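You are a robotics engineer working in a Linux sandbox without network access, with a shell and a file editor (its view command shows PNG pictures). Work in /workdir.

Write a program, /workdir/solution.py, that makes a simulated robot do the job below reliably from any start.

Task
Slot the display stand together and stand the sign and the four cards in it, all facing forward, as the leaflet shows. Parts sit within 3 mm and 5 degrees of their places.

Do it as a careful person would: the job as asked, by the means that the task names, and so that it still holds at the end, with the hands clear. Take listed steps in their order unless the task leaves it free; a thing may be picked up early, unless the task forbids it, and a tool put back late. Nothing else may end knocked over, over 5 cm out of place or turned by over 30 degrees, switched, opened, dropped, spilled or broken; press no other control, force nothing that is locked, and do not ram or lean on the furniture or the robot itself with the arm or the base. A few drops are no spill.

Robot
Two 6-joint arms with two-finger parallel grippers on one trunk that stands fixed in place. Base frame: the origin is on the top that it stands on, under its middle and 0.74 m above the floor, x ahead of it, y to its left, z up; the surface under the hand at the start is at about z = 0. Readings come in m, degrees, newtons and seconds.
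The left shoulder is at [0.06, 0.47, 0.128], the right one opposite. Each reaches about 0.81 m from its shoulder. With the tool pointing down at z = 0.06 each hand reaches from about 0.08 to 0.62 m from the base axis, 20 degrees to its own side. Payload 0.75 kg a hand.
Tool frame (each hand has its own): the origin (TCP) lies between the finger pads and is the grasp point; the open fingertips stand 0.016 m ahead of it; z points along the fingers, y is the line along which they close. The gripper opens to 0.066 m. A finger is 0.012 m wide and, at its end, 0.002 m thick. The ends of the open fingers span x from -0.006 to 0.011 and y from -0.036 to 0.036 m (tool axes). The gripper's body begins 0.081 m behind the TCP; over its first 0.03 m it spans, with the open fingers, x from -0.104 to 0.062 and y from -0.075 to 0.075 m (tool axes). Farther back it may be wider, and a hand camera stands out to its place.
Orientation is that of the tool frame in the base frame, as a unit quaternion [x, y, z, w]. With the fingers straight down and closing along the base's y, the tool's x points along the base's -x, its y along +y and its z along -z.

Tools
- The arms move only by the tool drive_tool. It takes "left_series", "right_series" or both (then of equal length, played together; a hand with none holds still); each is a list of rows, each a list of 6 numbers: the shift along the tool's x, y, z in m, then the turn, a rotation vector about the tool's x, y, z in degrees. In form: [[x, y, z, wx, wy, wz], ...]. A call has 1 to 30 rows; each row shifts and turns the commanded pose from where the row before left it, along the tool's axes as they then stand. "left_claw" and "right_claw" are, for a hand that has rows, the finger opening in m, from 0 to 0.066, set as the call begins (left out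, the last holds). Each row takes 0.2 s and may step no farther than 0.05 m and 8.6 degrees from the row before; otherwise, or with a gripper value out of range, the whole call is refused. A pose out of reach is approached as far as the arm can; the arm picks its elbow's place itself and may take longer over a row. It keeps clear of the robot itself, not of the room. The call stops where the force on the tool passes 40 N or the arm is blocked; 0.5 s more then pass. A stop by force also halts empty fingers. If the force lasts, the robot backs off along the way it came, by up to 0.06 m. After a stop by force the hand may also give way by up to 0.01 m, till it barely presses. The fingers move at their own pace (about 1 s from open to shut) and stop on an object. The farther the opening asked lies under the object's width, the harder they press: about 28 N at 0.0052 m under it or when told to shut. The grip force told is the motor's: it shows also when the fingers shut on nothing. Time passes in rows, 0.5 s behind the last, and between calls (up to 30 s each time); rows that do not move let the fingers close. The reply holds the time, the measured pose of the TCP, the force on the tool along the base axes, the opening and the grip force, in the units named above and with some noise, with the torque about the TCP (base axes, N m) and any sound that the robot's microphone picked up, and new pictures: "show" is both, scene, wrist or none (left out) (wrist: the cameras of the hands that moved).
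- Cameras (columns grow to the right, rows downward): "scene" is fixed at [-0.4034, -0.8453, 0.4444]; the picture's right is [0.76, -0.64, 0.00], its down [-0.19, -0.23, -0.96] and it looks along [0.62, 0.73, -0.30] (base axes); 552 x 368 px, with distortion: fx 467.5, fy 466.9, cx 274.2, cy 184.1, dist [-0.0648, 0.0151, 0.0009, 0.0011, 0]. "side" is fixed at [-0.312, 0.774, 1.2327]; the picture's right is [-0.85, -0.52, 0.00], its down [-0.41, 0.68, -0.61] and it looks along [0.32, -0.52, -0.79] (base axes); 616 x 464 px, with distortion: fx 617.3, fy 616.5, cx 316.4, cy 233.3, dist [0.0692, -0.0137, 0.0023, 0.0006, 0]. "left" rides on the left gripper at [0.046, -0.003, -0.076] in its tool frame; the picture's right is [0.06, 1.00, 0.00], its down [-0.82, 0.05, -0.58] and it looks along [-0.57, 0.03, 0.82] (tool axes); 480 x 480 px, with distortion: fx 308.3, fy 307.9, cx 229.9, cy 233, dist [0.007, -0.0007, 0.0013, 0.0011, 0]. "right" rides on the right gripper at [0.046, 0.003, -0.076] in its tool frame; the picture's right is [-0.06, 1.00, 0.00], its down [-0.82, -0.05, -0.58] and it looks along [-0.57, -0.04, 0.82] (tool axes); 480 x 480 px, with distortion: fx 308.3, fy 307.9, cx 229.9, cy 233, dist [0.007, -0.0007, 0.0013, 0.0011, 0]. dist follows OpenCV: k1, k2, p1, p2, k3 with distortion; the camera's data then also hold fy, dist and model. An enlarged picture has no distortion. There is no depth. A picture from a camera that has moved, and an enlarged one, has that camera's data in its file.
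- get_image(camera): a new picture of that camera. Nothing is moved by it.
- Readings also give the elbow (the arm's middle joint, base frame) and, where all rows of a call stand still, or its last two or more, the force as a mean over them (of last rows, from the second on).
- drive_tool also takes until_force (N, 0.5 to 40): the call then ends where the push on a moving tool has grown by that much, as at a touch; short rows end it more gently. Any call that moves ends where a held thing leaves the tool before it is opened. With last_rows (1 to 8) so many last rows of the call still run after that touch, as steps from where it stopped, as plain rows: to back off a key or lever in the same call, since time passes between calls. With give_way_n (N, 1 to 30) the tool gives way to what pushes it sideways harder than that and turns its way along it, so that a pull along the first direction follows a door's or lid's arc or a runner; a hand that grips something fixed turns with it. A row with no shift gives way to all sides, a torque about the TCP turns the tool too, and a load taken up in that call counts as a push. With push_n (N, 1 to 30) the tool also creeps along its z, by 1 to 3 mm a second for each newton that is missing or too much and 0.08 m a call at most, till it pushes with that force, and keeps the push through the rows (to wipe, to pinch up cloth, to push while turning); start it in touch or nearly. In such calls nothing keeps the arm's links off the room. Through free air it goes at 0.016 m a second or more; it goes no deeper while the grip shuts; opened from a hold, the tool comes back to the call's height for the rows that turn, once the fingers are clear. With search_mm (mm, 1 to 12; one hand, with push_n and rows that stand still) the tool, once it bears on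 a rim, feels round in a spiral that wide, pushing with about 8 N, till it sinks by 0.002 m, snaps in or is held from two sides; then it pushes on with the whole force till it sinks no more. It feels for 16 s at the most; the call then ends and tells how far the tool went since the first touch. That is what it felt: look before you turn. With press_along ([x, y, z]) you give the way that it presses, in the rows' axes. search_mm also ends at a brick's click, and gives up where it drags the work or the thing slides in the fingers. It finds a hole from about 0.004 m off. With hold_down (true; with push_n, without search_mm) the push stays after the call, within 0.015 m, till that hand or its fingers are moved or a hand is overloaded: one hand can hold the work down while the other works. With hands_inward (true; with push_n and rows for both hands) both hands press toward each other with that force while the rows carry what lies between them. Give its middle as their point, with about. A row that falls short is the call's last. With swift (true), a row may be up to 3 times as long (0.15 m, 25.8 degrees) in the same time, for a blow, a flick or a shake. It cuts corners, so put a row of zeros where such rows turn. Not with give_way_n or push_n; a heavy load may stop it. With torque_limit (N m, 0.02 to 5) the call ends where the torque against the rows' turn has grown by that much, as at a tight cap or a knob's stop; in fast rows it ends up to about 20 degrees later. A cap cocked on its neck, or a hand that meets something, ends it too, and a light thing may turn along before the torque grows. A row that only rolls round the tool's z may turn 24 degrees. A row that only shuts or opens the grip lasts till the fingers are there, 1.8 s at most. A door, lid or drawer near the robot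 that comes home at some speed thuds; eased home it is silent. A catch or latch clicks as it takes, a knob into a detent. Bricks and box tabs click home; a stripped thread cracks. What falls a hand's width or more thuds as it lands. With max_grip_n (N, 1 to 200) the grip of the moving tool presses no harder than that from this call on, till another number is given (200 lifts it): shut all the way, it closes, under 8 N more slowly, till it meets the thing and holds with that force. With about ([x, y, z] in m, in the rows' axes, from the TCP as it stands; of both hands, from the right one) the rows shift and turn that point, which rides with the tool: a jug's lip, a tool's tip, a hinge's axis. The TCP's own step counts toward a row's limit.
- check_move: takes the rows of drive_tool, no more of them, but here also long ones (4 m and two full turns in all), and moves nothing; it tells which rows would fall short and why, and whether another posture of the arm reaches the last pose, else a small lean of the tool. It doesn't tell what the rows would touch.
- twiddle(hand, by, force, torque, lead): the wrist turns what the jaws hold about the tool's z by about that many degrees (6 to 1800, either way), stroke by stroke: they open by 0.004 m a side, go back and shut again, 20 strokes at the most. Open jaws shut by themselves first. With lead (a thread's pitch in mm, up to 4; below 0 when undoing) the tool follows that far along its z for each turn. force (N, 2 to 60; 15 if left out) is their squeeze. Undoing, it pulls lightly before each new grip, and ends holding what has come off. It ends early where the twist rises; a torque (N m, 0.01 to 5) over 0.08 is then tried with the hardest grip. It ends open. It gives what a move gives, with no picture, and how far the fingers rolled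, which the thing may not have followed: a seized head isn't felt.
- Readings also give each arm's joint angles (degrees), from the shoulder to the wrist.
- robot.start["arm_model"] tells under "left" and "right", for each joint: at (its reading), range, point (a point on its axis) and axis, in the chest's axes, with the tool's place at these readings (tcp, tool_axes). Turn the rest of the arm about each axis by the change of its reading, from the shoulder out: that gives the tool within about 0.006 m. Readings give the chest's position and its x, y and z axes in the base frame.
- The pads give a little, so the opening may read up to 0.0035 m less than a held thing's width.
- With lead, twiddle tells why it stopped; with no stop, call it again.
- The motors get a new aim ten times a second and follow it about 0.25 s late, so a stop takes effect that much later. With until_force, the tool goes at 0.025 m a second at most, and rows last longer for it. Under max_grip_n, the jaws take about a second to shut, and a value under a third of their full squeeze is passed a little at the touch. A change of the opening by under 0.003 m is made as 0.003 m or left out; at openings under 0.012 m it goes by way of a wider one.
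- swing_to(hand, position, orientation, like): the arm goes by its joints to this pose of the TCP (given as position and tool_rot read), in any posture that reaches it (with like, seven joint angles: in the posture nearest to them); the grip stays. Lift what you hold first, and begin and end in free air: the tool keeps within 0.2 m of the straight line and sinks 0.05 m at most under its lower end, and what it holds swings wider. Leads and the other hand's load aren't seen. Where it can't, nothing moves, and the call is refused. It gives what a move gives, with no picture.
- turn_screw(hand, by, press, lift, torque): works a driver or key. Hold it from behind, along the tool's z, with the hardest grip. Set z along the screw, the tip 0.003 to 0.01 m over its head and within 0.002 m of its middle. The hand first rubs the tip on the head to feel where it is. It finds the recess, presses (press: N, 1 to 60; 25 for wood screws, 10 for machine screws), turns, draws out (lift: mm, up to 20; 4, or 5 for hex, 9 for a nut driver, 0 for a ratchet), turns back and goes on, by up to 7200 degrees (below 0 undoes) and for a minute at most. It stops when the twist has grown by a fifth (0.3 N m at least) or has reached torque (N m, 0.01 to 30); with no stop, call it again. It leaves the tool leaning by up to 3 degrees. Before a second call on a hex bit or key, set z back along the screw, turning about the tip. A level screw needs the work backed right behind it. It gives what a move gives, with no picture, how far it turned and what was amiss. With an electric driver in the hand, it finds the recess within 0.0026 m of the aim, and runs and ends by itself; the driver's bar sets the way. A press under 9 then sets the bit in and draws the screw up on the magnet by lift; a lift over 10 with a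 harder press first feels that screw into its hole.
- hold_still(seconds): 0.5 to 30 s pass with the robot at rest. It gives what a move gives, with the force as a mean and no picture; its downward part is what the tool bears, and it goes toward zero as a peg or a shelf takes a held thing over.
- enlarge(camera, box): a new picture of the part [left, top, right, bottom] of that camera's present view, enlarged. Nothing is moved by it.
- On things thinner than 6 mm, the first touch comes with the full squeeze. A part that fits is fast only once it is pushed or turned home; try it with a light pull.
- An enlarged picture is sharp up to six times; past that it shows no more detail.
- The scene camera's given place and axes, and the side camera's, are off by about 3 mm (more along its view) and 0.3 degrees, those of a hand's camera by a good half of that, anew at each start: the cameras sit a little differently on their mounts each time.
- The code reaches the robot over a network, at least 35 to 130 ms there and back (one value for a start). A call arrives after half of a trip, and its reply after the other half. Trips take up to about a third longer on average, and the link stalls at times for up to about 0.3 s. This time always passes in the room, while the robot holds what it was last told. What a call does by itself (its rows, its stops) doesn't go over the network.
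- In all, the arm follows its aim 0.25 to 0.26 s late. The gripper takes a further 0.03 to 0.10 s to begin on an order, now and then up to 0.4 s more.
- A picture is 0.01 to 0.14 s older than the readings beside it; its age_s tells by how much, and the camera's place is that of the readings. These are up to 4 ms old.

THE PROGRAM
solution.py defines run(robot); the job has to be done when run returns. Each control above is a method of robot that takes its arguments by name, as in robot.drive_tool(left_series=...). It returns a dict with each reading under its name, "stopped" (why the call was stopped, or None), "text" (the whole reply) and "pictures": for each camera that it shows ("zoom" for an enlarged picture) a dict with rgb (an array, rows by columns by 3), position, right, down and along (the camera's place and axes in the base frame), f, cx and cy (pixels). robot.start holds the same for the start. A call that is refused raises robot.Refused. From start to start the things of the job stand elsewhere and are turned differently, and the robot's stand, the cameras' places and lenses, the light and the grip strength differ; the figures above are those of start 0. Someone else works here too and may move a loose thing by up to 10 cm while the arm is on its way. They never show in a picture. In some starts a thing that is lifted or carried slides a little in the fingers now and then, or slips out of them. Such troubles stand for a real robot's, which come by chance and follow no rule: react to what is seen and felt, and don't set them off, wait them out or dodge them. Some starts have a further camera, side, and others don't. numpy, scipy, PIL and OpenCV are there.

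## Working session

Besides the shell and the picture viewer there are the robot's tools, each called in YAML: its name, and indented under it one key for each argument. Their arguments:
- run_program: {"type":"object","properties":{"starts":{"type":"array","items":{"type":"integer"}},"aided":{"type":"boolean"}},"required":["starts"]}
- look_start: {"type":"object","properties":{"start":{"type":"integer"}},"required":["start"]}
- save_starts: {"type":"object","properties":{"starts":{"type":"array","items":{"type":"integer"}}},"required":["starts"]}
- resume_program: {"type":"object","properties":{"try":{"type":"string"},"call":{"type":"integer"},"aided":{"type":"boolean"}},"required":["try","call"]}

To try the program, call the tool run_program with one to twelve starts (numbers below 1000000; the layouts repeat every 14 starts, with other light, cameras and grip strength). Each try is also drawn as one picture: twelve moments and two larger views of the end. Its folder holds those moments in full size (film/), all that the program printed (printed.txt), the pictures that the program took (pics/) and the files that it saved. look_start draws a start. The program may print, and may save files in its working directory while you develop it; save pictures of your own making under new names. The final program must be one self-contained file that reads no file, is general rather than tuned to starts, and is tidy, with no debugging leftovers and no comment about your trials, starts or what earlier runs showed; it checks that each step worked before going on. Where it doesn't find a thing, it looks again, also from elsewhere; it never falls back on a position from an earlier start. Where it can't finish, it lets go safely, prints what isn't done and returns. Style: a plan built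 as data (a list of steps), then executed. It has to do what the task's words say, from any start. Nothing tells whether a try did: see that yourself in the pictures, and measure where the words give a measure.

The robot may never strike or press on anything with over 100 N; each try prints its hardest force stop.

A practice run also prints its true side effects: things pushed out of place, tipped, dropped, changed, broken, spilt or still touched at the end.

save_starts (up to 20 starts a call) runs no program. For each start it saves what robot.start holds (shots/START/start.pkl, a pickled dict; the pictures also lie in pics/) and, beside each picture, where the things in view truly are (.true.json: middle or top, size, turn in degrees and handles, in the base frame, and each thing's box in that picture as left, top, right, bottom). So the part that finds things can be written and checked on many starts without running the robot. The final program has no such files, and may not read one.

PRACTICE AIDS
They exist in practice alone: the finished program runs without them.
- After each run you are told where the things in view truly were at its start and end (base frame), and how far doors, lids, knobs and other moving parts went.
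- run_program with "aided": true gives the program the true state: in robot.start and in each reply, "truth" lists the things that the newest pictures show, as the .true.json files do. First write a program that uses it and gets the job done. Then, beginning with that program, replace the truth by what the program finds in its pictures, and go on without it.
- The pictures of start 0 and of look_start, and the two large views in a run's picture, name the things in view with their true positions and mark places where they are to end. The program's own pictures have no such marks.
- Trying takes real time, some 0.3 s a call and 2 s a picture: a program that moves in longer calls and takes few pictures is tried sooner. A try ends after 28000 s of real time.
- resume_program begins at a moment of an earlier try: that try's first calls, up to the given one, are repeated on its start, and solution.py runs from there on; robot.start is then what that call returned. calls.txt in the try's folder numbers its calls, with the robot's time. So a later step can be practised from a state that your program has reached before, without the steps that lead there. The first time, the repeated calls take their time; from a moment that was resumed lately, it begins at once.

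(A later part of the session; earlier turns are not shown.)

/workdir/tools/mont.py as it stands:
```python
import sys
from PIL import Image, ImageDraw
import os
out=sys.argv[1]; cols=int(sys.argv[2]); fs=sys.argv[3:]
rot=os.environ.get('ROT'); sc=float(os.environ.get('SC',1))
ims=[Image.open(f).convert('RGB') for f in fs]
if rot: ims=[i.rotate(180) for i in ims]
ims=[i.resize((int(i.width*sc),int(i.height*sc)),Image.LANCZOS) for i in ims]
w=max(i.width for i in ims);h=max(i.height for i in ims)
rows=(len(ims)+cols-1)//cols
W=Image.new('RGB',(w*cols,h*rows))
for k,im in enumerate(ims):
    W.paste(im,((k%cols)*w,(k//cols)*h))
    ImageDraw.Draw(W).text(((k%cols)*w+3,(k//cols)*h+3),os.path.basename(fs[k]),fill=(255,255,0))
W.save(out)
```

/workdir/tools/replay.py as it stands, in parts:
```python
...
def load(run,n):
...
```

```bash
cd /workdir && for s in 2 4 6; do echo == $s; grep -n "FAIL" runs/012_start$s/log.txt | cut -c1-200; done; ls runs/012_start0 | head -50; ls runs/012_start0/film
```

```text
== 2
150:[166] look30 FAIL 0.3s z2=3 *plinth:0.58/6 cheek:0.53/64 cheek:0.51/43 ledge:0.84/83 ledge:0.76/277 *ledge:0.70/344 sign:0.65/23
== 4
155:[172] look31 FAIL 0.3s z2=2 *plinth:0.20/16 cheek:0.74/77 cheek:0.77/66 ledge:0.64/137 ledge:0.75/266 *ledge:0.62/354
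== 6
66:[74] look15 FAIL 0.1s z2=5 *plinth:0.61/137 cheek:0.62/54 *cheek:0.24/204
calls.txt
film
film.png
log.txt
look001.jpg
look001.pkl
look002.jpg
look002.pkl
look003.jpg
look003.pkl
look004.jpg
look004.pkl
look005.jpg
look005.pkl
look006.jpg
look006.pkl
look007.jpg
look007.pkl
look008.jpg
look008.pkl
look009.jpg
look009.pkl
look010.jpg
look010.pkl
look011.jpg
look011.pkl
look012.jpg
look012.pkl
look013.jpg
look013.pkl
look014.jpg
look014.pkl
look015.jpg
look015.pkl
look016.jpg
look016.pkl
look017.jpg
look017.pkl
look018.jpg
look018.pkl
look019.jpg
look019.pkl
look020.jpg
look020.pkl
look021.jpg
look021.pkl
look022.jpg
look022.pkl
look023.jpg
look023.pkl
00_0s.png
01_16s.png
02_33s.png
03_55s.png
04_73s.png
05_93s.png
06_111s.png
07_132s.png
08_156s.png
09_185s.png
10_218s.png
11_244s.png
```

```bash
cd /workdir && sed -n 25,70p runs/012_start6/log.txt | cut -c1-200; python3 tools/mont.py /tmp/m.jpg 1 runs/012_start6/look014.jpg runs/012_start6/look015.jpg runs/012_start0/look032.jpg
```

```text
[16]      moved [ 0.22  1.66 -1.52  0.16 -0.20  0.28]
[17]   move left [ 222.94  224.00  123.85] err [-0.42  0.16 -0.83  0.04 -0.13 -0.37]
[22]   move left [ 222.94  224.00   81.85] err [-1.04 -0.15  1.03 -0.04  0.07 -0.21]
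[23]   grip 0 0.005 21.4
[24]   move left [ 223.66  224.18  105.83] err [ 0.69 -0.22 -0.21 -0.14 -0.08 -0.10]
[25]   move right [  64.25 -215.85  200.00] err [-1.48  2.00 -1.73 -0.05 -0.25  0.13]
[27]   move left [191.72 -67.58 117.48] err [ 1.92 -1.04  0.86 -0.07  0.05  0.47]
[29] look9 OK 0.2s z2=9 *plinth:0.70/267 *cheek:0.69/192 sign:0.74/28
[29]      moved [-0.01  0.03  2.68 -0.44  0.34 -0.03]
[29]   offset [-2.73 -0.62 36.01 -0.18  0.07 -0.62] inhand [-0.72 -0.06  1.38 -0.35  0.25 -0.15]
[34]   move left [192.68 -68.05 100.26] err [ 1.71 -0.73 -1.13  0.15 -0.07  0.04]
[35]   move left [192.68 -68.06  95.26] err [-0.38  1.75  1.02 -0.19  0.43  0.08]
[36]   line_up True [ 0.19 -0.07 -0.02 -0.01 -0.04  0.09] offset [-0.06  0.03 11.92 -0.16  0.54 -0.09]
[38] look10 OK 0.2s z2=2 *plinth:0.79/225 *cheek:0.66/193 sign:0.81/23
[38]      moved [ 0.17  0.12 -0.23  0.06 -0.04  0.02]
[38]   offset [ 0.06  0.14 11.68 -0.08  0.48  0.01] inhand [-0.71  0.00  1.24 -0.25  0.21 -0.07]
[38]   line_up True [ 0.05 -0.16 -0.00 -0.04 -0.01 -0.01] offset [ 0.06  0.14 11.68 -0.08  0.48  0.01]
[40]   sink True [ 0.24 -0.24  7.41  0.02  0.51 -0.08]
[43] look11 OK 0.2s z2=2 *plinth:0.72/212 *cheek:0.64/161 sign:0.81/24
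[43]      moved [ 0.08  0.37  0.16 -0.10 -0.10 -0.13]
[43]   offset [ 0.29 -0.18  4.14 -0.50 -0.22 -0.18] inhand [-0.56 -0.02  1.36 -0.33  0.05 -0.10]
[44]   grip 0.032 0.0319 0.0
[45]   move left [192.60 -68.10 141.69] err [-0.38  0.59 -0.38  0.11 -0.11 -0.03]
[47] look12 OK 0.2s z2=9 *plinth:0.70/278 *cheek:0.63/263 sign:0.79/33
[47]      moved [-0.11  0.41 -3.07  0.71  0.03  0.15]
[47]   offset [-0.01 -0.33  0.16  0.05 -0.12 -0.12] inhand 
[47] ===== left cheek
[48]   move left [ 213.86  293.42  136.08] err [ 0.27 -0.32  0.46 -0.00  0.11  0.07]
[49] look13 OK 0.0s z2=2 *cheek:0.80/72
[49]      moved [-1.05  0.98  0.57  0.13  0.34  0.15]
[50]   move left [ 213.69  293.55  124.07] err [ 0.15 -0.31  0.32  0.34  0.05  0.24]
[52]   move left [ 213.69  293.55   82.07] err [ 0.27 -0.14 -0.08 -0.08  0.05 -0.50]
[53]   grip 0 0.005 21.1
[54]   move left [ 213.39  293.45  107.21] err [-0.34 -0.11 -2.15  0.09 -0.29 -0.01]
[56]   move left [ 201.70   52.21  118.59] err [-3.46  1.22 -0.65  0.38 -0.01 -0.03]
[58] look14 OK 0.2s z2=19 *plinth:0.73/154 cheek:0.59/63 *cheek:0.35/191 ledge:0.91/13
[58]      moved [ 2.66 -0.80 -6.28 -0.47 -3.57 -0.27]
[58]   offset [ 5.15  0.47 31.55 -0.77 -3.26 -0.17] inhand [ 2.98 -0.51 -5.31 -0.58 -3.43 -0.25]
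[63]   move left [ 202.81   52.16  105.50] err [ 1.88 -0.24 -0.29 -0.02  0.00 -0.10]
[64]   move left [ 202.80   52.15  100.50] err [ 3.38 -1.61 -4.53  0.46  0.35 -0.28]
[72]   line_up False [-0.21  0.31  0.03  0.10  0.04  0.25] offset [ 0.34 -1.17 15.43 -0.07 -1.29 -0.24]
[74] look15 FAIL 0.1s z2=5 *plinth:0.61/137 cheek:0.62/54 *cheek:0.24/204
[74]      moved [ 0.95  0.88 -0.41  0.32 -0.01  0.04]
[74] Traceback (most recent call last):
  File "solution.py", line 1061, in run
    try: plain_run(Spy(robot))
```

View /tmp/m.jpg

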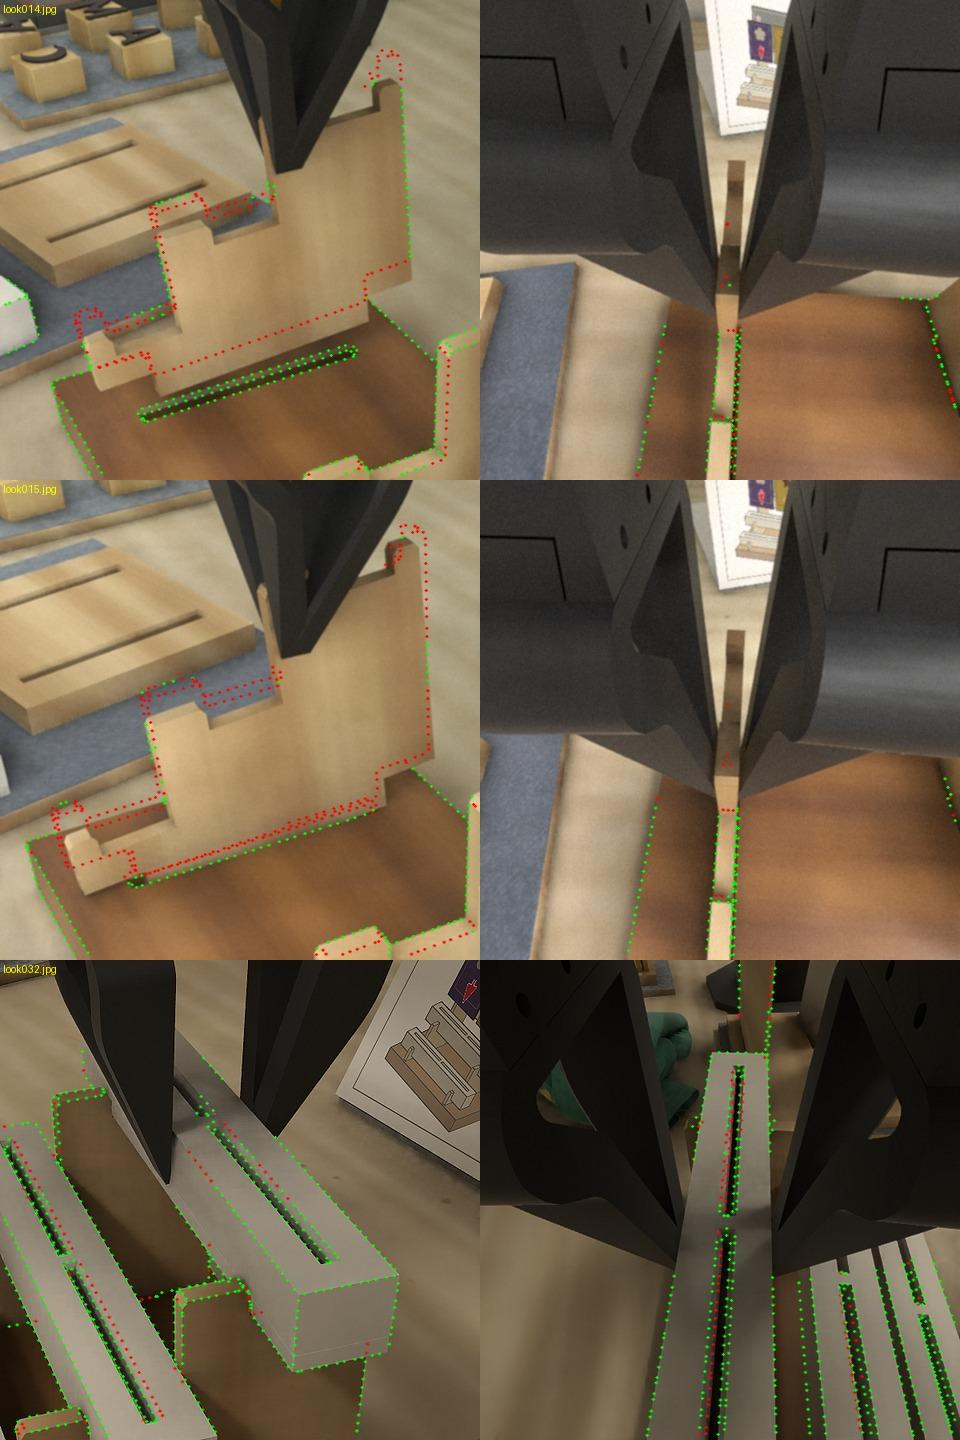

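```bash
cd /workdir && cat tools/plot.py; cat > scratch/m1.py <<'E'
import pickle,glob,numpy as np
np.set_printoptions(precision=2, suppress=True, linewidth=220, floatmode='fixed', sign=' ')
D=np.pi/180
M=pickle.load(open('runs/012_start1/moves.pkl','rb'))
for m in M:
    c,side,a0,aim0,b0,path,aim1,a1,learn,f=m
    if side=='right' and 225<c<300 and len(path):
        print(c,len(path),'want',(path[-1]-a0)/D,'err',(a1-path[-1])/D,'lag',(aim1-a1)/D,int(learn))
E
python3 scratch/m1.py
```

```text
def plot(series,w=420,h=260,title=''):
    im=np.full((h,w,3),255,np.uint8); X=np.concatenate([np.asarray(s[0],float) for s in series]); Y=np.concatenate([np.asarray(s[1],float) for s in series])
    x0,x1,y0,y1=X.min(),X.max()+1e-9,Y.min(),Y.max()+1e-9
    cols=[(200,0,0),(0,130,0),(0,0,220),(200,120,0),(150,0,150),(0,150,150)]
    f=lambda x,y:(int(40+(x-x0)/(x1-x0)*(w-50)),int(h-20-(y-y0)/(y1-y0)*(h-40)))
    if y0<0<y1: cv2.line(im,f(x0,0),f(x1,0),(190,190,190))
    for s,c in zip(series,cols*5):
        P=[f(a,b) for a,b in zip(s[0],s[1])]
        if len(s)<3:
            for a,b in zip(P,P[1:]): cv2.line(im,a,b,c,1,cv2.LINE_AA)
        for a in P: cv2.circle(im,a,2,c,-1)
    T=lambda t,p:cv2.putText(im,t,p,cv2.FONT_HERSHEY_SIMPLEX,.38,(0,0,0),1,cv2.LINE_AA)
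    T(title,(60,12));T('%.2f'%y1,(0,24));T('%.2f'%y0,(0,h-20));T('%.2f'%x0,(30,h-5));T('%.2f'%x1,(w-45,h-5))
    return im
227 5 want [ 0.00 -2.01 -3.95  0.70  5.82 -1.48] err [ 0.67  0.59  0.08 -0.38 -0.10  0.58] lag [-0.63 -1.25 -0.80  0.62  0.15 -0.95] 1
228 4 want [  0.00  -2.20 -17.94   1.18  19.70  -4.35] err [-0.47  0.22  0.27  0.17 -0.39 -0.56] lag [-0.16  0.12 -1.05  0.34  0.51 -0.22] 0
229 14 want [-42.08  61.49 -64.74  13.41  -1.60 -45.49] err [-0.19 -0.22  0.44  0.18 -0.28 -0.74] lag [-0.22  0.07 -1.22  0.32  0.40 -0.04] 0
230 1 want [ 0.19 -0.26  5.30 -0.14 -4.97  0.54] err [-0.20 -0.46 -0.23 -0.05 -0.08 -0.40] lag [-0.02 -2.74  0.32  0.16 -0.43  0.19] 1
233 1 want [ 0.19  0.70  3.18 -0.10 -2.98 -0.04] err [-0.08  0.02  0.12 -0.29  0.05 -0.12] lag [ 0.00 -0.17  0.13  0.43 -0.51 -0.65] 1
234 1 want [ 0.08 -0.02 -0.12  0.29 -0.05  0.12] err [-0.11  0.13 -0.21 -0.02 -0.35  0.05] lag [ 0.09 -0.28 -0.57  0.52 -0.15  0.02] 1
235 1 want [ 0.11 -0.13  0.21  0.02  0.35 -0.05] err [-0.06 -0.26  0.11  0.25  0.03 -0.59] lag [ 0.11 -2.61  0.06  0.25  0.09 -0.10] 1
236 1 want [ 0.06  0.26 -0.11 -0.25 -0.03  0.59] err [-0.04 -0.26  0.25  0.01 -0.41 -0.21] lag [ 0.13  0.10 -0.88  0.33  0.15  0.25] 1
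237 1 want [ 0.04  0.26 -0.25 -0.01  0.41  0.21] err [-0.02 -0.14  0.29 -0.03 -0.42 -0.20] lag [ 0.14  0.15 -1.10  0.37  0.52  0.38] 1
238 2 want [ 0.02  0.17  0.61  0.04 -0.52  0.16] err [ 0.10  0.26  0.20 -0.02  0.04  0.39] lag [ 0.04 -0.15 -0.11  0.53 -0.01 -0.07] 1
239 1 want [ 0.00  0.00  0.00 -0.17 -0.29 -0.29] err [-0.01  0.02 -0.04  0.19  0.31  0.12] lag [ 0.04 -0.17 -0.07  0.14 -0.30 -0.40] 1
240 1 want [ 0.00  0.00  0.00 -0.18 -0.27 -0.12] err [ 0.08 -0.01  0.06 -0.02 -0.07  0.15] lag [-0.03 -0.16 -0.13  0.22 -0.14 -0.51] 1
241 1 want [ 0.00  0.00  0.00 -0.12  0.02 -0.06] err [ 0.00  0.02 -0.02  0.12 -0.02  0.07] lag [-0.04 -0.18 -0.11  0.10 -0.13 -0.53] 1
242 1 want [ 0.00  0.00  0.00 -0.12  0.04 -0.06] err [ 0.15  0.03 -0.02 -0.25  0.06  0.04] lag [-0.19 -0.21 -0.09  0.38  0.33 -0.55] 1
245 1 want [ 0.00  0.00  0.00 -0.18 -0.47 -0.18] err [ 0.08  0.28 -0.42  0.14  0.41  0.13] lag [-0.17 -0.20 -0.10  0.17 -0.57 -0.67] 1
246 1 want [ 0.00  0.00  0.00 -0.28 -0.01 -0.03] err [-0.05 -0.05  0.21  0.06 -0.37 -0.40] lag [-0.12 -0.14 -0.32  0.16 -0.19 -0.24] 1
247 1 want [ 0.00  0.00  0.00  0.04  0.17  0.33] err [ 0.05 -0.02  0.06 -0.10 -0.23  0.06] lag [-0.17 -0.13 -0.38  0.63  0.57 -0.01] 1
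248 1 want [ 0.00  0.00  0.00 -0.00  0.17  0.00] err [-0.06  0.03 -0.01  0.19 -0.14 -0.18] lag [-0.11 -0.16 -0.37  0.44  0.65  0.17] 1
249 1 want [ 0.00  0.00  0.00 -0.08  0.15  0.11] err [ 0.01  0.08 -0.15  0.03  0.07 -0.00] lag [-0.13 -0.24 -0.21  0.14  0.54  0.01] 1
250 3 want [ 0.00  0.21  0.00  0.00  0.00  0.00] err [-0.00 -0.19 -0.11 -0.06  0.42 -0.06] lag [-0.12  0.12 -0.10  0.20  0.12  0.07] 0
251 3 want [ 0.00  0.48  0.00  0.00  0.00  0.00] err [-0.00 -0.41 -0.09  0.00  0.02 -0.00] lag [-0.12  0.34 -0.01  0.20  0.10  0.08] 0
252 3 want [ 0.00  0.69  0.00  0.00  0.00  0.00] err [-0.00 -0.63 -0.03  0.03 -0.19 -0.02] lag [-0.11  0.56  0.02  0.16  0.29  0.09] 0
255 1 want [-0.17 -0.59 -0.93  0.41  0.88  0.35] err [-0.13 -0.38 -0.58 -0.01  0.87  0.34] lag [-0.28 -2.31 -0.43  0.61 -0.31 -0.33] 1
256 1 want [ 0.13  0.38  0.58  0.01 -0.87 -0.34] err [-0.01  0.23 -0.23  0.22 -0.21  0.04] lag [ 0.08 -0.30  0.19  0.38 -0.23 -0.39] 1
257 1 want [ 0.01 -0.23  0.23 -0.22  0.21 -0.04] err [ 0.08  0.30 -0.39  0.06  0.25 -0.08] lag [-0.01 -2.73  0.50  0.09 -0.30 -0.30] 1
258 1 want [-0.08 -0.30  0.39 -0.06 -0.25  0.08] err [-0.11  0.08 -0.07 -0.15  0.20 -0.23] lag [-0.21 -2.72  0.46  0.25 -0.50  0.00] 1
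259 1 want [ 0.11 -0.08  0.07  0.15 -0.20  0.23] err [ 0.09 -0.19  0.36 -0.02 -0.36 -0.16] lag [-0.01 -2.50  0.07  0.63 -0.08  0.09] 1
260 2 want [-0.09  0.23  0.53  0.03 -0.58  0.12] err [ 0.07  0.02  0.17  0.15 -0.08  0.02] lag [-0.31 -0.24  0.01  0.47 -0.11  0.02] 1
261 1 want [ 0.00  0.00  0.00 -0.28 -0.13  0.05] err [-0.09  0.12  0.11 -0.03  0.09  0.24] lag [-0.22 -0.37 -0.09  0.24 -0.22 -0.21] 1
262 1 want [ 0.00  0.00  0.00  0.21 -0.19 -0.35] err [-0.06  0.16  0.11 -0.14 -0.24  0.17] lag [-0.16 -0.53 -0.20  0.65  0.05 -0.50] 1
263 1 want [ 0.00  0.00  0.00  0.26  0.14 -0.25] err [ 0.00 -0.01  0.13 -0.06 -0.21 -0.04] lag [-0.16 -0.52 -0.33  0.67 -0.02 -0.40] 1
266 1 want [ 0.00  0.00  0.00  0.11 -0.06  0.12] err [ 0.02  0.25 -0.42  0.28  0.22 -0.04] lag [-0.14 -0.56 -0.23  0.37 -0.25 -0.10] 1
267 1 want [ 0.00  0.00  0.00 -0.31  0.18  0.08] err [ 0.04  0.03  0.07 -0.08 -0.43 -0.13] lag [-0.19 -0.58 -0.30  0.31  0.35  0.02] 1
268 1 want [ 0.00  0.00  0.00 -0.00  0.37  0.18] err [-0.00 -0.04  0.15  0.04 -0.38  0.06] lag [-0.19 -0.55 -0.45  0.28  0.61 -0.08] 1
269 1 want [ 0.00  0.00  0.00 -0.03  0.24 -0.06] err [-0.02  0.04 -0.03 -0.11  0.13 -0.09] lag [-0.16 -0.59 -0.42  0.39  0.36 -0.33] 1
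270 1 want [ 0.00  0.00  0.00  0.15 -0.10  0.06] err [ 0.01  0.03 -0.06  0.03 -0.01  0.07] lag [-0.17 -0.62 -0.37  0.43 -0.18 -0.13] 1
271 3 want [ 0.00 -0.06  0.00  0.00  0.00  0.00] err [-0.10  0.02 -0.14  0.19  0.22 -0.12] lag [-0.07 -2.57 -0.23  0.24 -0.40 -0.01] 0
272 6 want [ 0.05 -0.26  2.90 -0.10 -3.16 -0.12] err [-0.07 -0.21 -0.19  0.09  0.17 -0.30] lag [ 0.08 -2.33  0.26  0.27 -0.35 -0.05] 0
276 6 want [-0.00 -0.30 -8.53 -0.11  8.82  0.39] err [ 0.19 -0.08  0.46 -0.02 -0.12 -0.05] lag [-0.10 -0.15 -1.07  0.38  0.53 -0.06] 1
279 9 want [ 10.25 -45.03  53.63  -6.66  -7.85  15.49] err [-0.40  0.46 -0.12  0.44  0.10 -0.38] lag [ 0.42 -1.47  0.19 -0.07  0.39  0.30] 0
280 2 want [  0.40   1.64   8.43  -0.84 -10.48   1.28] err [-0.32 -0.02  0.28  0.56  0.01 -0.62] lag [ 0.34  0.20 -0.21 -0.18 -0.19  0.55] 1
282 1 want [ 0.51  0.86  1.40 -0.91 -2.71  1.31] err [ 0.53  0.16 -0.23 -0.63  0.04  1.06] lag [-0.28  0.03  0.10  0.62 -0.23 -0.70] 1
283 5 want [-0.53  2.50  4.46  0.15 -6.90 -0.27] err [ 0.30  0.11 -0.12 -0.37 -0.13  0.39] lag [-0.59 -0.03  0.15  0.80 -0.09 -0.75] 1
284 1 want [-0.30 -0.11  0.12  0.37  0.13 -0.39] err [-0.12  0.13  0.10  0.03  0.17  0.40] lag [-0.38 -1.14  0.01  0.66  0.32 -1.02] 1
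285 1 want [ 0.12 -0.13 -0.10 -0.03 -0.17 -0.40] err [-0.16  0.10 -0.16  0.07 -0.13 -0.64] lag [ 0.03 -1.19 -0.77  0.36  0.00 -0.27] 1
286 1 want [ 0.16 -0.10  0.16 -0.07  0.13  0.64] err [ 0.04  0.07 -0.06 -0.08 -0.01  0.13] lag [-0.06 -1.23  0.10  0.46  0.38 -0.47] 1
288 5 want [ 0.00 -2.21 -3.37  0.40  5.55 -0.66] err [ 0.01  0.42 -0.16 -0.09  0.26  0.39] lag [-0.11 -1.63 -0.66  0.76  0.12 -0.85] 1
289 4 want [  0.00  -3.79 -16.21   0.79  19.92  -1.84] err [ 0.22 -0.42  0.46  0.11 -0.27 -0.05] lag [-0.34 -1.09 -1.16  0.62  0.47 -0.68] 0
290 7 want [-12.78  29.84 -30.70   7.05   0.68 -17.50] err [-0.19 -0.59  0.90  0.06 -0.57 -0.38] lag [-0.22  0.36 -1.61  0.67  0.77 -0.35] 0
291 1 want [ 0.19  0.81  3.72  0.01 -4.27  0.14] err [-0.19 -0.23  0.39  0.29 -0.28 -0.20] lag [ 0.15  0.01 -0.31  0.37  0.24 -0.23] 1
294 1 want [-0.23  0.15  3.24  0.14 -3.52 -0.65] err [-0.26  0.08  0.17  0.17  0.04 -0.62] lag [-0.16 -0.14 -0.36  0.56  0.12 -0.11] 1
295 1 want [ 0.26 -0.08 -0.17 -0.17 -0.04  0.62] err [ 0.01 -0.36  0.20  0.17 -0.15 -0.43] lag [ 0.08 -2.15 -0.90  0.27  0.28  0.14] 1
296 1 want [-0.01  0.36 -0.20 -0.17  0.15  0.43] err [ 0.08  0.10  0.09  0.11 -0.27  0.13] lag [ 0.01 -0.22 -0.93  0.21  0.47 -0.12] 1
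297 1 want [-0.08 -0.10 -0.09 -0.11  0.27 -0.13] err [ 0.05  0.05 -0.46 -0.23  0.28  0.16] lag [-0.29 -2.30 -0.44  0.48  0.11 -0.46] 1
298 1 want [-0.05 -0.05  0.46  0.23 -0.28 -0.16] err [-0.01 -0.24 -0.14  0.03 -0.05  0.10] lag [-0.27 -2.05 -0.18  0.58  0.29 -0.51] 1
299 3 want [ 0.00  0.38  0.91 -0.01 -0.87 -0.16] err [-0.08 -0.01 -0.22  0.20  0.28  0.05] lag [-0.19 -0.17  0.01  0.39 -0.01 -0.53] 1
```

```bash
cd /workdir && awk '/===== sign/{p=1} p' runs/012_start1/log.txt | grep -v "moved\|move " | cut -c1-210
```

```text
[184] ===== sign
[187] look33 OK 0.2s z2=12 plinth:0.72/42 cheek:0.71/34 cheek:0.71/26 ledge:0.73/62 ledge:0.78/55 ledge:0.75/61 *sign:0.79/60 yellow:0.81/22 green :0.88/21
[194]   grip 0 0.0007 31.2
[201] look34 OK 0.3s z2=4 plinth:0.63/34 cheek:0.66/45 cheek:0.68/69 ledge:0.68/109 ledge:0.64/193 *ledge:0.74/195 *sign:0.78/157
[201]   offset [-1.72 -0.42 38.78  0.22  0.11 -0.21] inhand [-0.11  1.44  0.86 -0.00 -0.10 -0.03]
[207]   line_up True [ 0.09  0.56  0.10  0.11 -0.01 -0.05] offset [-0.03 -0.43 17.69 -0.02 -0.04  0.05]
[209] look35 OK 0.4s z2=6 plinth:0.65/37 cheek:0.70/45 cheek:0.67/69 ledge:0.66/116 ledge:0.66/201 *ledge:0.64/174 *sign:0.78/190
[209]   offset [-0.86 -0.74 17.64  0.02  0.13  0.26] inhand [-0.62  1.90  1.22 -0.05  0.08  0.12]
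[211]   line_up True [-0.00  0.12  0.02  0.02  0.02 -0.10] offset [ 0.06  0.01 17.46 -0.01 -0.28  0.10]
[212]   sink True [-1.04 -1.79  5.98 -1.42  0.25  0.11]
[215] look36 OK 0.4s z2=8 plinth:0.56/32 cheek:0.71/46 cheek:0.68/58 ledge:0.63/91 ledge:0.65/192 *ledge:0.70/143 *sign:0.73/156
[215]   offset [ 0.10  0.35  0.20  0.36 -0.47  0.49] inhand [-0.63  2.05  1.41 -0.29 -0.05  0.62]
[216]   grip 0.018 0.0176 0.0
[219] look37 OK 0.3s z2=13 plinth:0.76/24 cheek:0.71/49 cheek:0.64/57 ledge:0.69/72 ledge:0.65/175 *ledge:0.62/134 *sign:0.70/185
[219]   offset [ 0.69 -0.38 -0.24  0.33 -5.19  0.37] inhand 
[219] ===== purple card
[222] look38 OK 0.2s z2=6 plinth:0.64/26 cheek:0.54/16 cheek:0.57/23 ledge:0.68/49 ledge:0.66/41 ledge:0.70/10 yellow:0.78/18 green :0.80/32 pink c:0.84/24 *purple:0.94/41
[226]   grip 0 0.0007 30.9
[232] look39 OK 0.4s z2=6 plinth:0.63/50 cheek:0.70/61 cheek:0.67/92 ledge:0.63/163 *ledge:0.69/191 ledge:0.61/107 *purple:0.77/136
[232]   offset [ 1.37  0.99 43.16  0.90 -0.04 -0.12] inhand [-0.24  0.14  1.06 -0.19  0.25 -0.39]
[242]   line_up True [ 0.18  0.17  0.03  0.03 -0.01 -0.13] offset [-0.19 -0.26 11.04 -0.39 -0.46  0.13]
[244] look40 OK 0.3s z2=14 plinth:0.65/37 cheek:0.72/49 cheek:0.68/97 ledge:0.60/186 *ledge:0.72/190 ledge:0.68/127 *purple:0.77/144
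[244]   offset [-1.35 -2.19 11.69 -0.71  0.10 -0.16] inhand [-0.72 -0.61  1.40 -0.44  0.52 -0.60]
[249]   line_up True [ 0.22 -0.44 -0.08 -0.09 -0.04 -0.02] offset [-0.24  0.34 10.93 -0.50 -0.16  0.02]
[252]   sink False [-0.01  0.15 10.74 -0.67 -0.17  0.09]
[254] look41 OK 0.4s z2=12 plinth:0.57/37 cheek:0.72/50 cheek:0.67/96 ledge:0.60/179 *ledge:0.69/194 ledge:0.66/126 *purple:0.77/132
[254]   offset [ 0.59 -1.03  9.71 -0.70 -0.40  0.49] inhand [-0.41 -0.81  0.64 -0.61  0.32 -0.19]
[263]   line_up True [-0.37 -0.40 -0.07 -0.08  0.08 -0.04] offset [ 0.33  0.19  9.82 -0.16  0.09  0.04]
[265] look42 OK 0.4s z2=4 plinth:0.66/34 cheek:0.75/52 cheek:0.72/95 ledge:0.61/179 *ledge:0.70/196 ledge:0.71/132 *purple:0.81/139
[265]   offset [ 0.50 -0.61  9.67 -0.32 -0.10  0.12] inhand [-0.12 -1.01  0.46 -0.79  0.16 -0.21]
[270]   line_up True [ 0.18 -0.32 -0.06 -0.06 -0.05  0.06] offset [-0.24 -0.04  8.43 -0.49  0.06 -0.06]
[271]   sink True [-0.30 -0.35  9.52 -0.50  0.22 -0.04]
[274] look43 OK 0.4s z2=3 plinth:0.59/34 cheek:0.70/52 cheek:0.69/103 ledge:0.60/179 *ledge:0.71/207 ledge:0.70/132 *purple:0.82/113
[274]   offset [ 0.13 -0.61 -0.35  0.13 -0.06  0.17] inhand [-0.11 -0.94  0.56 -0.77  0.09 -0.09]
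[275]   grip 0.016 0.0155 0.1
[278] look44 OK 0.4s z2=8 plinth:0.58/35 cheek:0.71/52 cheek:0.70/105 ledge:0.61/170 *ledge:0.72/198 ledge:0.74/127 *purple:0.83/155
[278]   offset [ 0.64 -1.26 -0.30 -0.12 -0.10  0.12] inhand 
[278] ===== yellow card
[281] look45 OK 0.2s z2=3 plinth:0.71/51 cheek:0.67/41 cheek:0.50/22 ledge:0.68/77 ledge:0.72/72 ledge:0.71/23 *yellow:0.82/41 pink c:0.78/24
[287]   grip 0 0.0007 31.1
[293] look46 OK 0.3s z2=5 plinth:0.61/19 cheek:0.67/58 cheek:0.69/22 ledge:0.65/133 *ledge:0.65/141 ledge:0.61/73 *yellow:0.81/121
[293]   offset [-1.44  0.89 37.71 -0.15  0.08 -0.18] inhand [-0.89  3.33  1.38 -0.14 -0.19  0.01]
[300]   line_up True [-0.30  0.35  0.07  0.07  0.03  0.14] offset [ 0.39  0.06 16.05 -0.00  0.22 -0.14]
[302] look47 OK 0.2s z2=5 plinth:0.70/18 cheek:0.70/72 cheek:0.54/11 ledge:0.62/140 *ledge:0.66/150 ledge:0.73/72 *yellow:0.84/126
[302]   offset [-0.02 -1.43 16.34 -0.07  0.22 -0.21] inhand [-1.07  3.27  1.96 -0.16 -0.19 -0.09]
[310]   line_up False [-1.19  0.46  0.10  0.09  0.18  0.31] offset [ 1.23 -0.26 13.90 -0.09 -0.05 -0.31]
[313]   sink False [ 1.59  0.54 13.39 -0.11  0.12 -0.36]
[315] look48 OK 0.3s z2=8 plinth:0.77/16 cheek:0.65/73 cheek:0.45/9 ledge:0.62/143 *ledge:0.66/135 ledge:0.71/69 *yellow:0.79/126
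[315]   offset [ 1.58 -1.40 12.92 -0.01  0.24 -0.33] inhand [-1.09  2.89  1.86 -0.19 -0.11  0.01]
[325]   line_up True [ 0.12  0.27  0.05  0.05 -0.03  0.02] offset [-0.08 -0.05 14.03 -0.01  0.38 -0.02]
[327] look49 OK 0.2s z2=6 plinth:0.70/18 cheek:0.66/72 ledge:0.62/140 *ledge:0.63/139 ledge:0.77/69 *yellow:0.84/128
[327]   offset [ 0.09 -0.31 13.10  0.04  0.27  0.01] inhand [-0.98  2.82  1.44 -0.04 -0.25 -0.07]
[327]   line_up True [-0.06  0.43  0.08  0.09  0.01 -0.01] offset [ 0.09 -0.31 13.10  0.04  0.27  0.01]
[329]   sink True [-0.27  1.57  8.26 -0.32  0.46  0.07]
[332] look50 OK 0.2s z2=9 plinth:0.76/17 cheek:0.67/75 ledge:0.62/146 *ledge:0.65/129 ledge:0.72/67 *yellow:0.81/116
[332]   offset [-0.25  0.50  0.61 -0.04  0.46  0.07] inhand [-1.20  2.49  1.29 -0.50 -0.02  0.16]
[333]   grip 0.016 0.0158 0.1
[336] look51 OK 0.3s z2=12 plinth:0.47/23 cheek:0.69/50 cheek:0.73/21 ledge:0.66/144 *ledge:0.71/148 ledge:0.76/62 *yellow:0.76/151
[336]   offset [ 0.00 -0.16 -0.24 -0.03 -2.83 -0.00] inhand 
[336] ===== green card
[339] look52 OK 0.1s z2=4 plinth:0.75/48 cheek:0.67/31 cheek:0.41/13 ledge:0.72/54 ledge:0.75/41 ledge:0.71/27 *green :0.80/40 pink c:0.77/13
[346]   grip 0 0.0007 30.8
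[352] look53 OK 0.3s z2=5 plinth:0.60/88 cheek:0.63/37 cheek:0.62/96 *ledge:0.67/203 ledge:0.68/124 ledge:0.82/24 *green :0.84/131
[352]   offset [-2.19 -1.02 38.31 -0.41  0.02  0.64] inhand [ 0.43 -1.34 -0.80 -0.85 -0.13 -0.11]
[361]   line_up True [ 0.38  0.03  0.01  0.01 -0.05 -0.14] offset [-0.34  0.46 15.38  0.09  0.52  0.14]
[363] look54 OK 0.3s z2=2 plinth:0.64/91 cheek:0.69/43 cheek:0.63/94 *ledge:0.70/234 ledge:0.77/136 ledge:0.91/15 *green :0.82/136
[363]   offset [-0.09 -0.36 15.25  0.19  0.50  0.11] inhand [ 0.46 -1.32 -0.73 -0.82 -0.17  0.03]
[370]   line_up True [ 0.22 -0.29 -0.05 -0.06 -0.04 -0.02] offset [-0.19  0.60 14.18  0.15  0.46  0.03]
[372]   sink True [ 0.25  0.39  7.59 -0.42  0.53  0.05]
[375] look55 OK 0.3s z2=3 plinth:0.64/96 cheek:0.70/46 cheek:0.62/101 *ledge:0.72/234 ledge:0.78/130 ledge:0.81/9 *green :0.87/106
[375]   offset [ 0.79  0.01  0.09  0.18  0.13  0.03] inhand [ 0.22 -1.53 -0.85 -0.98  0.04 -0.09]
[376]   grip 0.016 0.0158 0.1
[379] look56 OK 0.4s z2=2 plinth:0.61/89 cheek:0.66/51 cheek:0.62/97 *ledge:0.71/227 ledge:0.76/127 ledge:0.89/46 *green :0.88/139
[379]   offset [ 0.29  0.64 -0.15  0.10 -0.49  0.19] inhand 
[379] ===== pink card
[383] look57 OK 0.1s z2=4 plinth:0.73/45 cheek:0.68/15 cheek:0.56/11 ledge:0.72/63 ledge:0.72/17 *pink c:0.85/49
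[389]   grip 0 0.0007 31.0
[395] look58 OK 0.3s z2=3 plinth:0.69/36 cheek:0.61/55 cheek:0.59/19 *ledge:0.69/151 ledge:0.71/82 ledge:0.79/31 *pink c:0.79/127
[395]   offset [-0.52  2.79 39.17  0.50 -0.21  0.38] inhand [ 0.11  0.93 -0.45 -0.11  0.11 -0.14]
[406]   line_up False [-0.47  0.23  0.04  0.05  0.02  0.38] offset [ 0.45 -0.50 10.52 -0.32 -0.15 -0.38]
[408] look59 OK 0.3s z2=5 plinth:0.66/52 cheek:0.70/82 cheek:0.62/10 *ledge:0.79/137 ledge:0.67/85 ledge:0.67/14 *pink c:0.75/134
[408]   offset [ 0.01 -1.07  9.81 -0.14  0.01 -0.22] inhand [-0.14  1.43 -0.81  0.11  0.26  0.03]
[408]   line_up True [-0.04  0.69  0.12  0.13 -0.03  0.22] offset [ 0.01 -1.07  9.81 -0.14  0.01 -0.22]
[409]   sink True [-0.07 -0.59  9.56 -0.29 -0.04 -0.21]
[412] look60 OK 0.3s z2=17 plinth:0.64/54 cheek:0.66/76 cheek:0.54/10 *ledge:0.80/143 ledge:0.69/79 ledge:0.53/13 *pink c:0.76/106
[412]   offset [ 0.48  0.32 -0.90  0.27  0.11 -0.01] inhand [-0.48  0.88 -0.95 -0.22  0.50  0.13]
[413]   grip 0.016 0.0158 0.0
[416] look61 OK 0.3s z2=3 plinth:0.69/43 cheek:0.63/57 cheek:0.64/18 *ledge:0.80/156 ledge:0.69/70 ledge:0.88/62 *pink c:0.78/136
[416]   offset [ 0.41  1.15 -0.10  0.04 -0.11 -0.06] inhand 
[416] left errors [-0.28  0.02 -0.35  1.01  1.22 -1.41] mount [ 1.86  1.48 -1.35 -0.23  0.06  0.09] bias [ 0.02  0.45 -0.01  0.05  0.15  0.03  0.08  0.09  0.41 -0.03 -0.06 -0.09]
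[416] right errors [ 0.33  0.04 -0.47 -1.20  0.85  0.53] mount [-0.25 -1.04 -0.43 -0.08  0.06  0.00] bias [-0.10  0.25 -0.03  0.36  0.24 -0.17  0.01  0.17  0.01  0.17  0.13 -0.14]
```

```bash
cd /workdir && sed -n 212,222p runs/012_start1/calls.txt | cut -c1-200; cat > solution.py <<'E'
import numpy as np
def show(r,names=('sign',)):
    out=[]
    for t in r.get('truth',[]):
        if any(n in t.get('name','') for n in names): out.append({k:v for k,v in t.items() if k in('name','middle','tilt','turn')})
    print(r.get('time_s'),out)
def run(robot):
    r=robot.get_image(camera='left'); print(type(r['truth']), str(r['truth'])[:300]); show(r)
    r=robot.drive_tool(right_series=[[0]*6]*1,right_claw=0.018); 
    for i in range(5): show(robot.get_image(camera='left'))
    robot.drive_tool(right_series=[[0.003,0,-0.011,0,0,0]]*5)
    for i in range(5): show(robot.get_image(camera='left'))
    for i in range(3):
        robot.hold_still(seconds=5); show(robot.get_image(camera='left'))
E
```

```text
212 260.1 s drive_tool
213 261.6 s drive_tool
214 261.7 s enlarge
215 261.7 s enlarge
216 263.5 s drive_tool
217 265.7 s drive_tool
218 265.7 s enlarge
219 265.8 s enlarge
220 269.4 s drive_tool
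221 270.7 s drive_tool
222 270.8 s enlarge
```

resume_program:
  try: "runs/012_start1"
  call: 215
  aided: true

```text
start 1: the program ran to its end; ended at 282 s after 19 calls; force stops 0; side effects: none; picture: runs/013_start1/film.png
truly, at the start (base frame, m): oak plinth middle [0.156, -0.006, 0.01], turned -93.0 degrees; stepped cheek middle [0.212, 0.275, 0.054], turned -88.0 degrees; stepped cheek middle [0.214, 0.205, 0.054], turned -88.0 degrees; slotted ledge middle [0.001, 0.236, 0.019], turned -87.0 degrees; slotted ledge middle [0.057, 0.234, 0.019], turned -90.0 degrees; slotted ledge middle [0.113, 0.232, 0.019], turned -86.0 degrees; green stall card middle [0.072, -0.296, 0.061], turned -97.0 degrees; pink stall card middle [0.015, -0.183, 0.061], turned -97.0 degrees; purple stall card middle [0.002, -0.288, 0.061], turned -97.0 degrees; yellow stall card middle [0.084, -0.191, 0.061], turned -97.0 degrees; stall sign middle [0.151, -0.252, 0.069], turned -97.0 degrees; lantern post middle [0.305, -0.517, 0.065], turned -90.0 degrees; purple lantern panel middle [0.356, -0.545, 0.057], turned -90.0 degrees; lantern post middle [0.305, -0.573, 0.065], turned -90.0 degrees; green lantern panel middle [0.39, -0.545, 0.057], turned -90.0 degrees; lantern post middle [0.25, -0.517, 0.065], turned -90.0 degrees
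truly, at the end (base frame, m): oak plinth middle [0.156, -0.002, 0.01], turned -93.0 degrees; stepped cheek middle [0.159, 0.058, 0.054], turned -92.0 degrees; stepped cheek middle [0.154, -0.062, 0.054], turned -93.0 degrees; slotted ledge middle [0.201, -0.004, 0.098], turned -93.0 degrees; slotted ledge middle [0.157, -0.002, 0.068], turned -93.0 degrees; slotted ledge middle [0.113, 0.0, 0.038], turned -93.0 degrees; green stall card middle [0.072, -0.297, 0.061], turned -97.0 degrees; pink stall card middle [0.015, -0.183, 0.06], turned -97.0 degrees; purple stall card middle [0.002, -0.288, 0.06], turned -97.0 degrees; yellow stall card middle [0.084, -0.191, 0.06], turned -97.0 degrees; stall sign middle [0.197, -0.005, 0.158], turned -93.0 degrees; stand parts board middle [0.133, 0.237, 0.01], turned -88.0 degrees; stall card rack middle [0.08, -0.244, 0.01], turned -97.0 degrees; crescent type block middle [0.249, 0.429, 0.02], turned -86.0 degrees; green t-shirt middle [0.304, -0.292, 0.023], its own corners (two of the hem, then the upper outer ends) [[0.215, -0.312, 0.002], [0.285, -0.371, 0.015], [0.359, -0.38, 0.011], [0.269, -0.191, 0.001]], the middle of its top edge [0.411, -0.325, 0.014], 24% lying open; letter a type block middle [0.313, 0.429, 0.02], turned -93.0 degrees
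<class 'list'> [{'name': 'oak plinth', 'centre': [0.156, -0.002, 0.01], 'size': [0.2, 0.14, 0.02], 'yaw': -93.0, 'tilt': 0, 'foot_top_z': [0.0, 0.02]}, {'name': 'stepped cheek', 'centre': [0.159, 0.058, 0.054], 'size': [0.006, 0.132, 0.092], 'yaw': -92.0, 'tilt': 0, 'foot_top_z': [0.009, 0.1]}, {'name': 'stepped c
None [{'name': 'stall sign', 'tilt': 0}]
None [{'name': 'stall sign', 'tilt': 5}]
None [{'name': 'stall sign', 'tilt': 5}]
None [{'name': 'stall sign', 'tilt': 5}]
None [{'name': 'stall sign', 'tilt': 5}]
None [{'name': 'stall sign', 'tilt': 5}]
None [{'name': 'stall sign', 'tilt': 4}]
None [{'name': 'stall sign', 'tilt': 4}]
None [{'name': 'stall sign', 'tilt': 4}]
None [{'name': 'stall sign', 'tilt': 4}]
None [{'name': 'stall sign', 'tilt': 4}]
None [{'name': 'stall sign', 'tilt': 4}]
None [{'name': 'stall sign', 'tilt': 4}]
None [{'name': 'stall sign', 'tilt': 4}]
```

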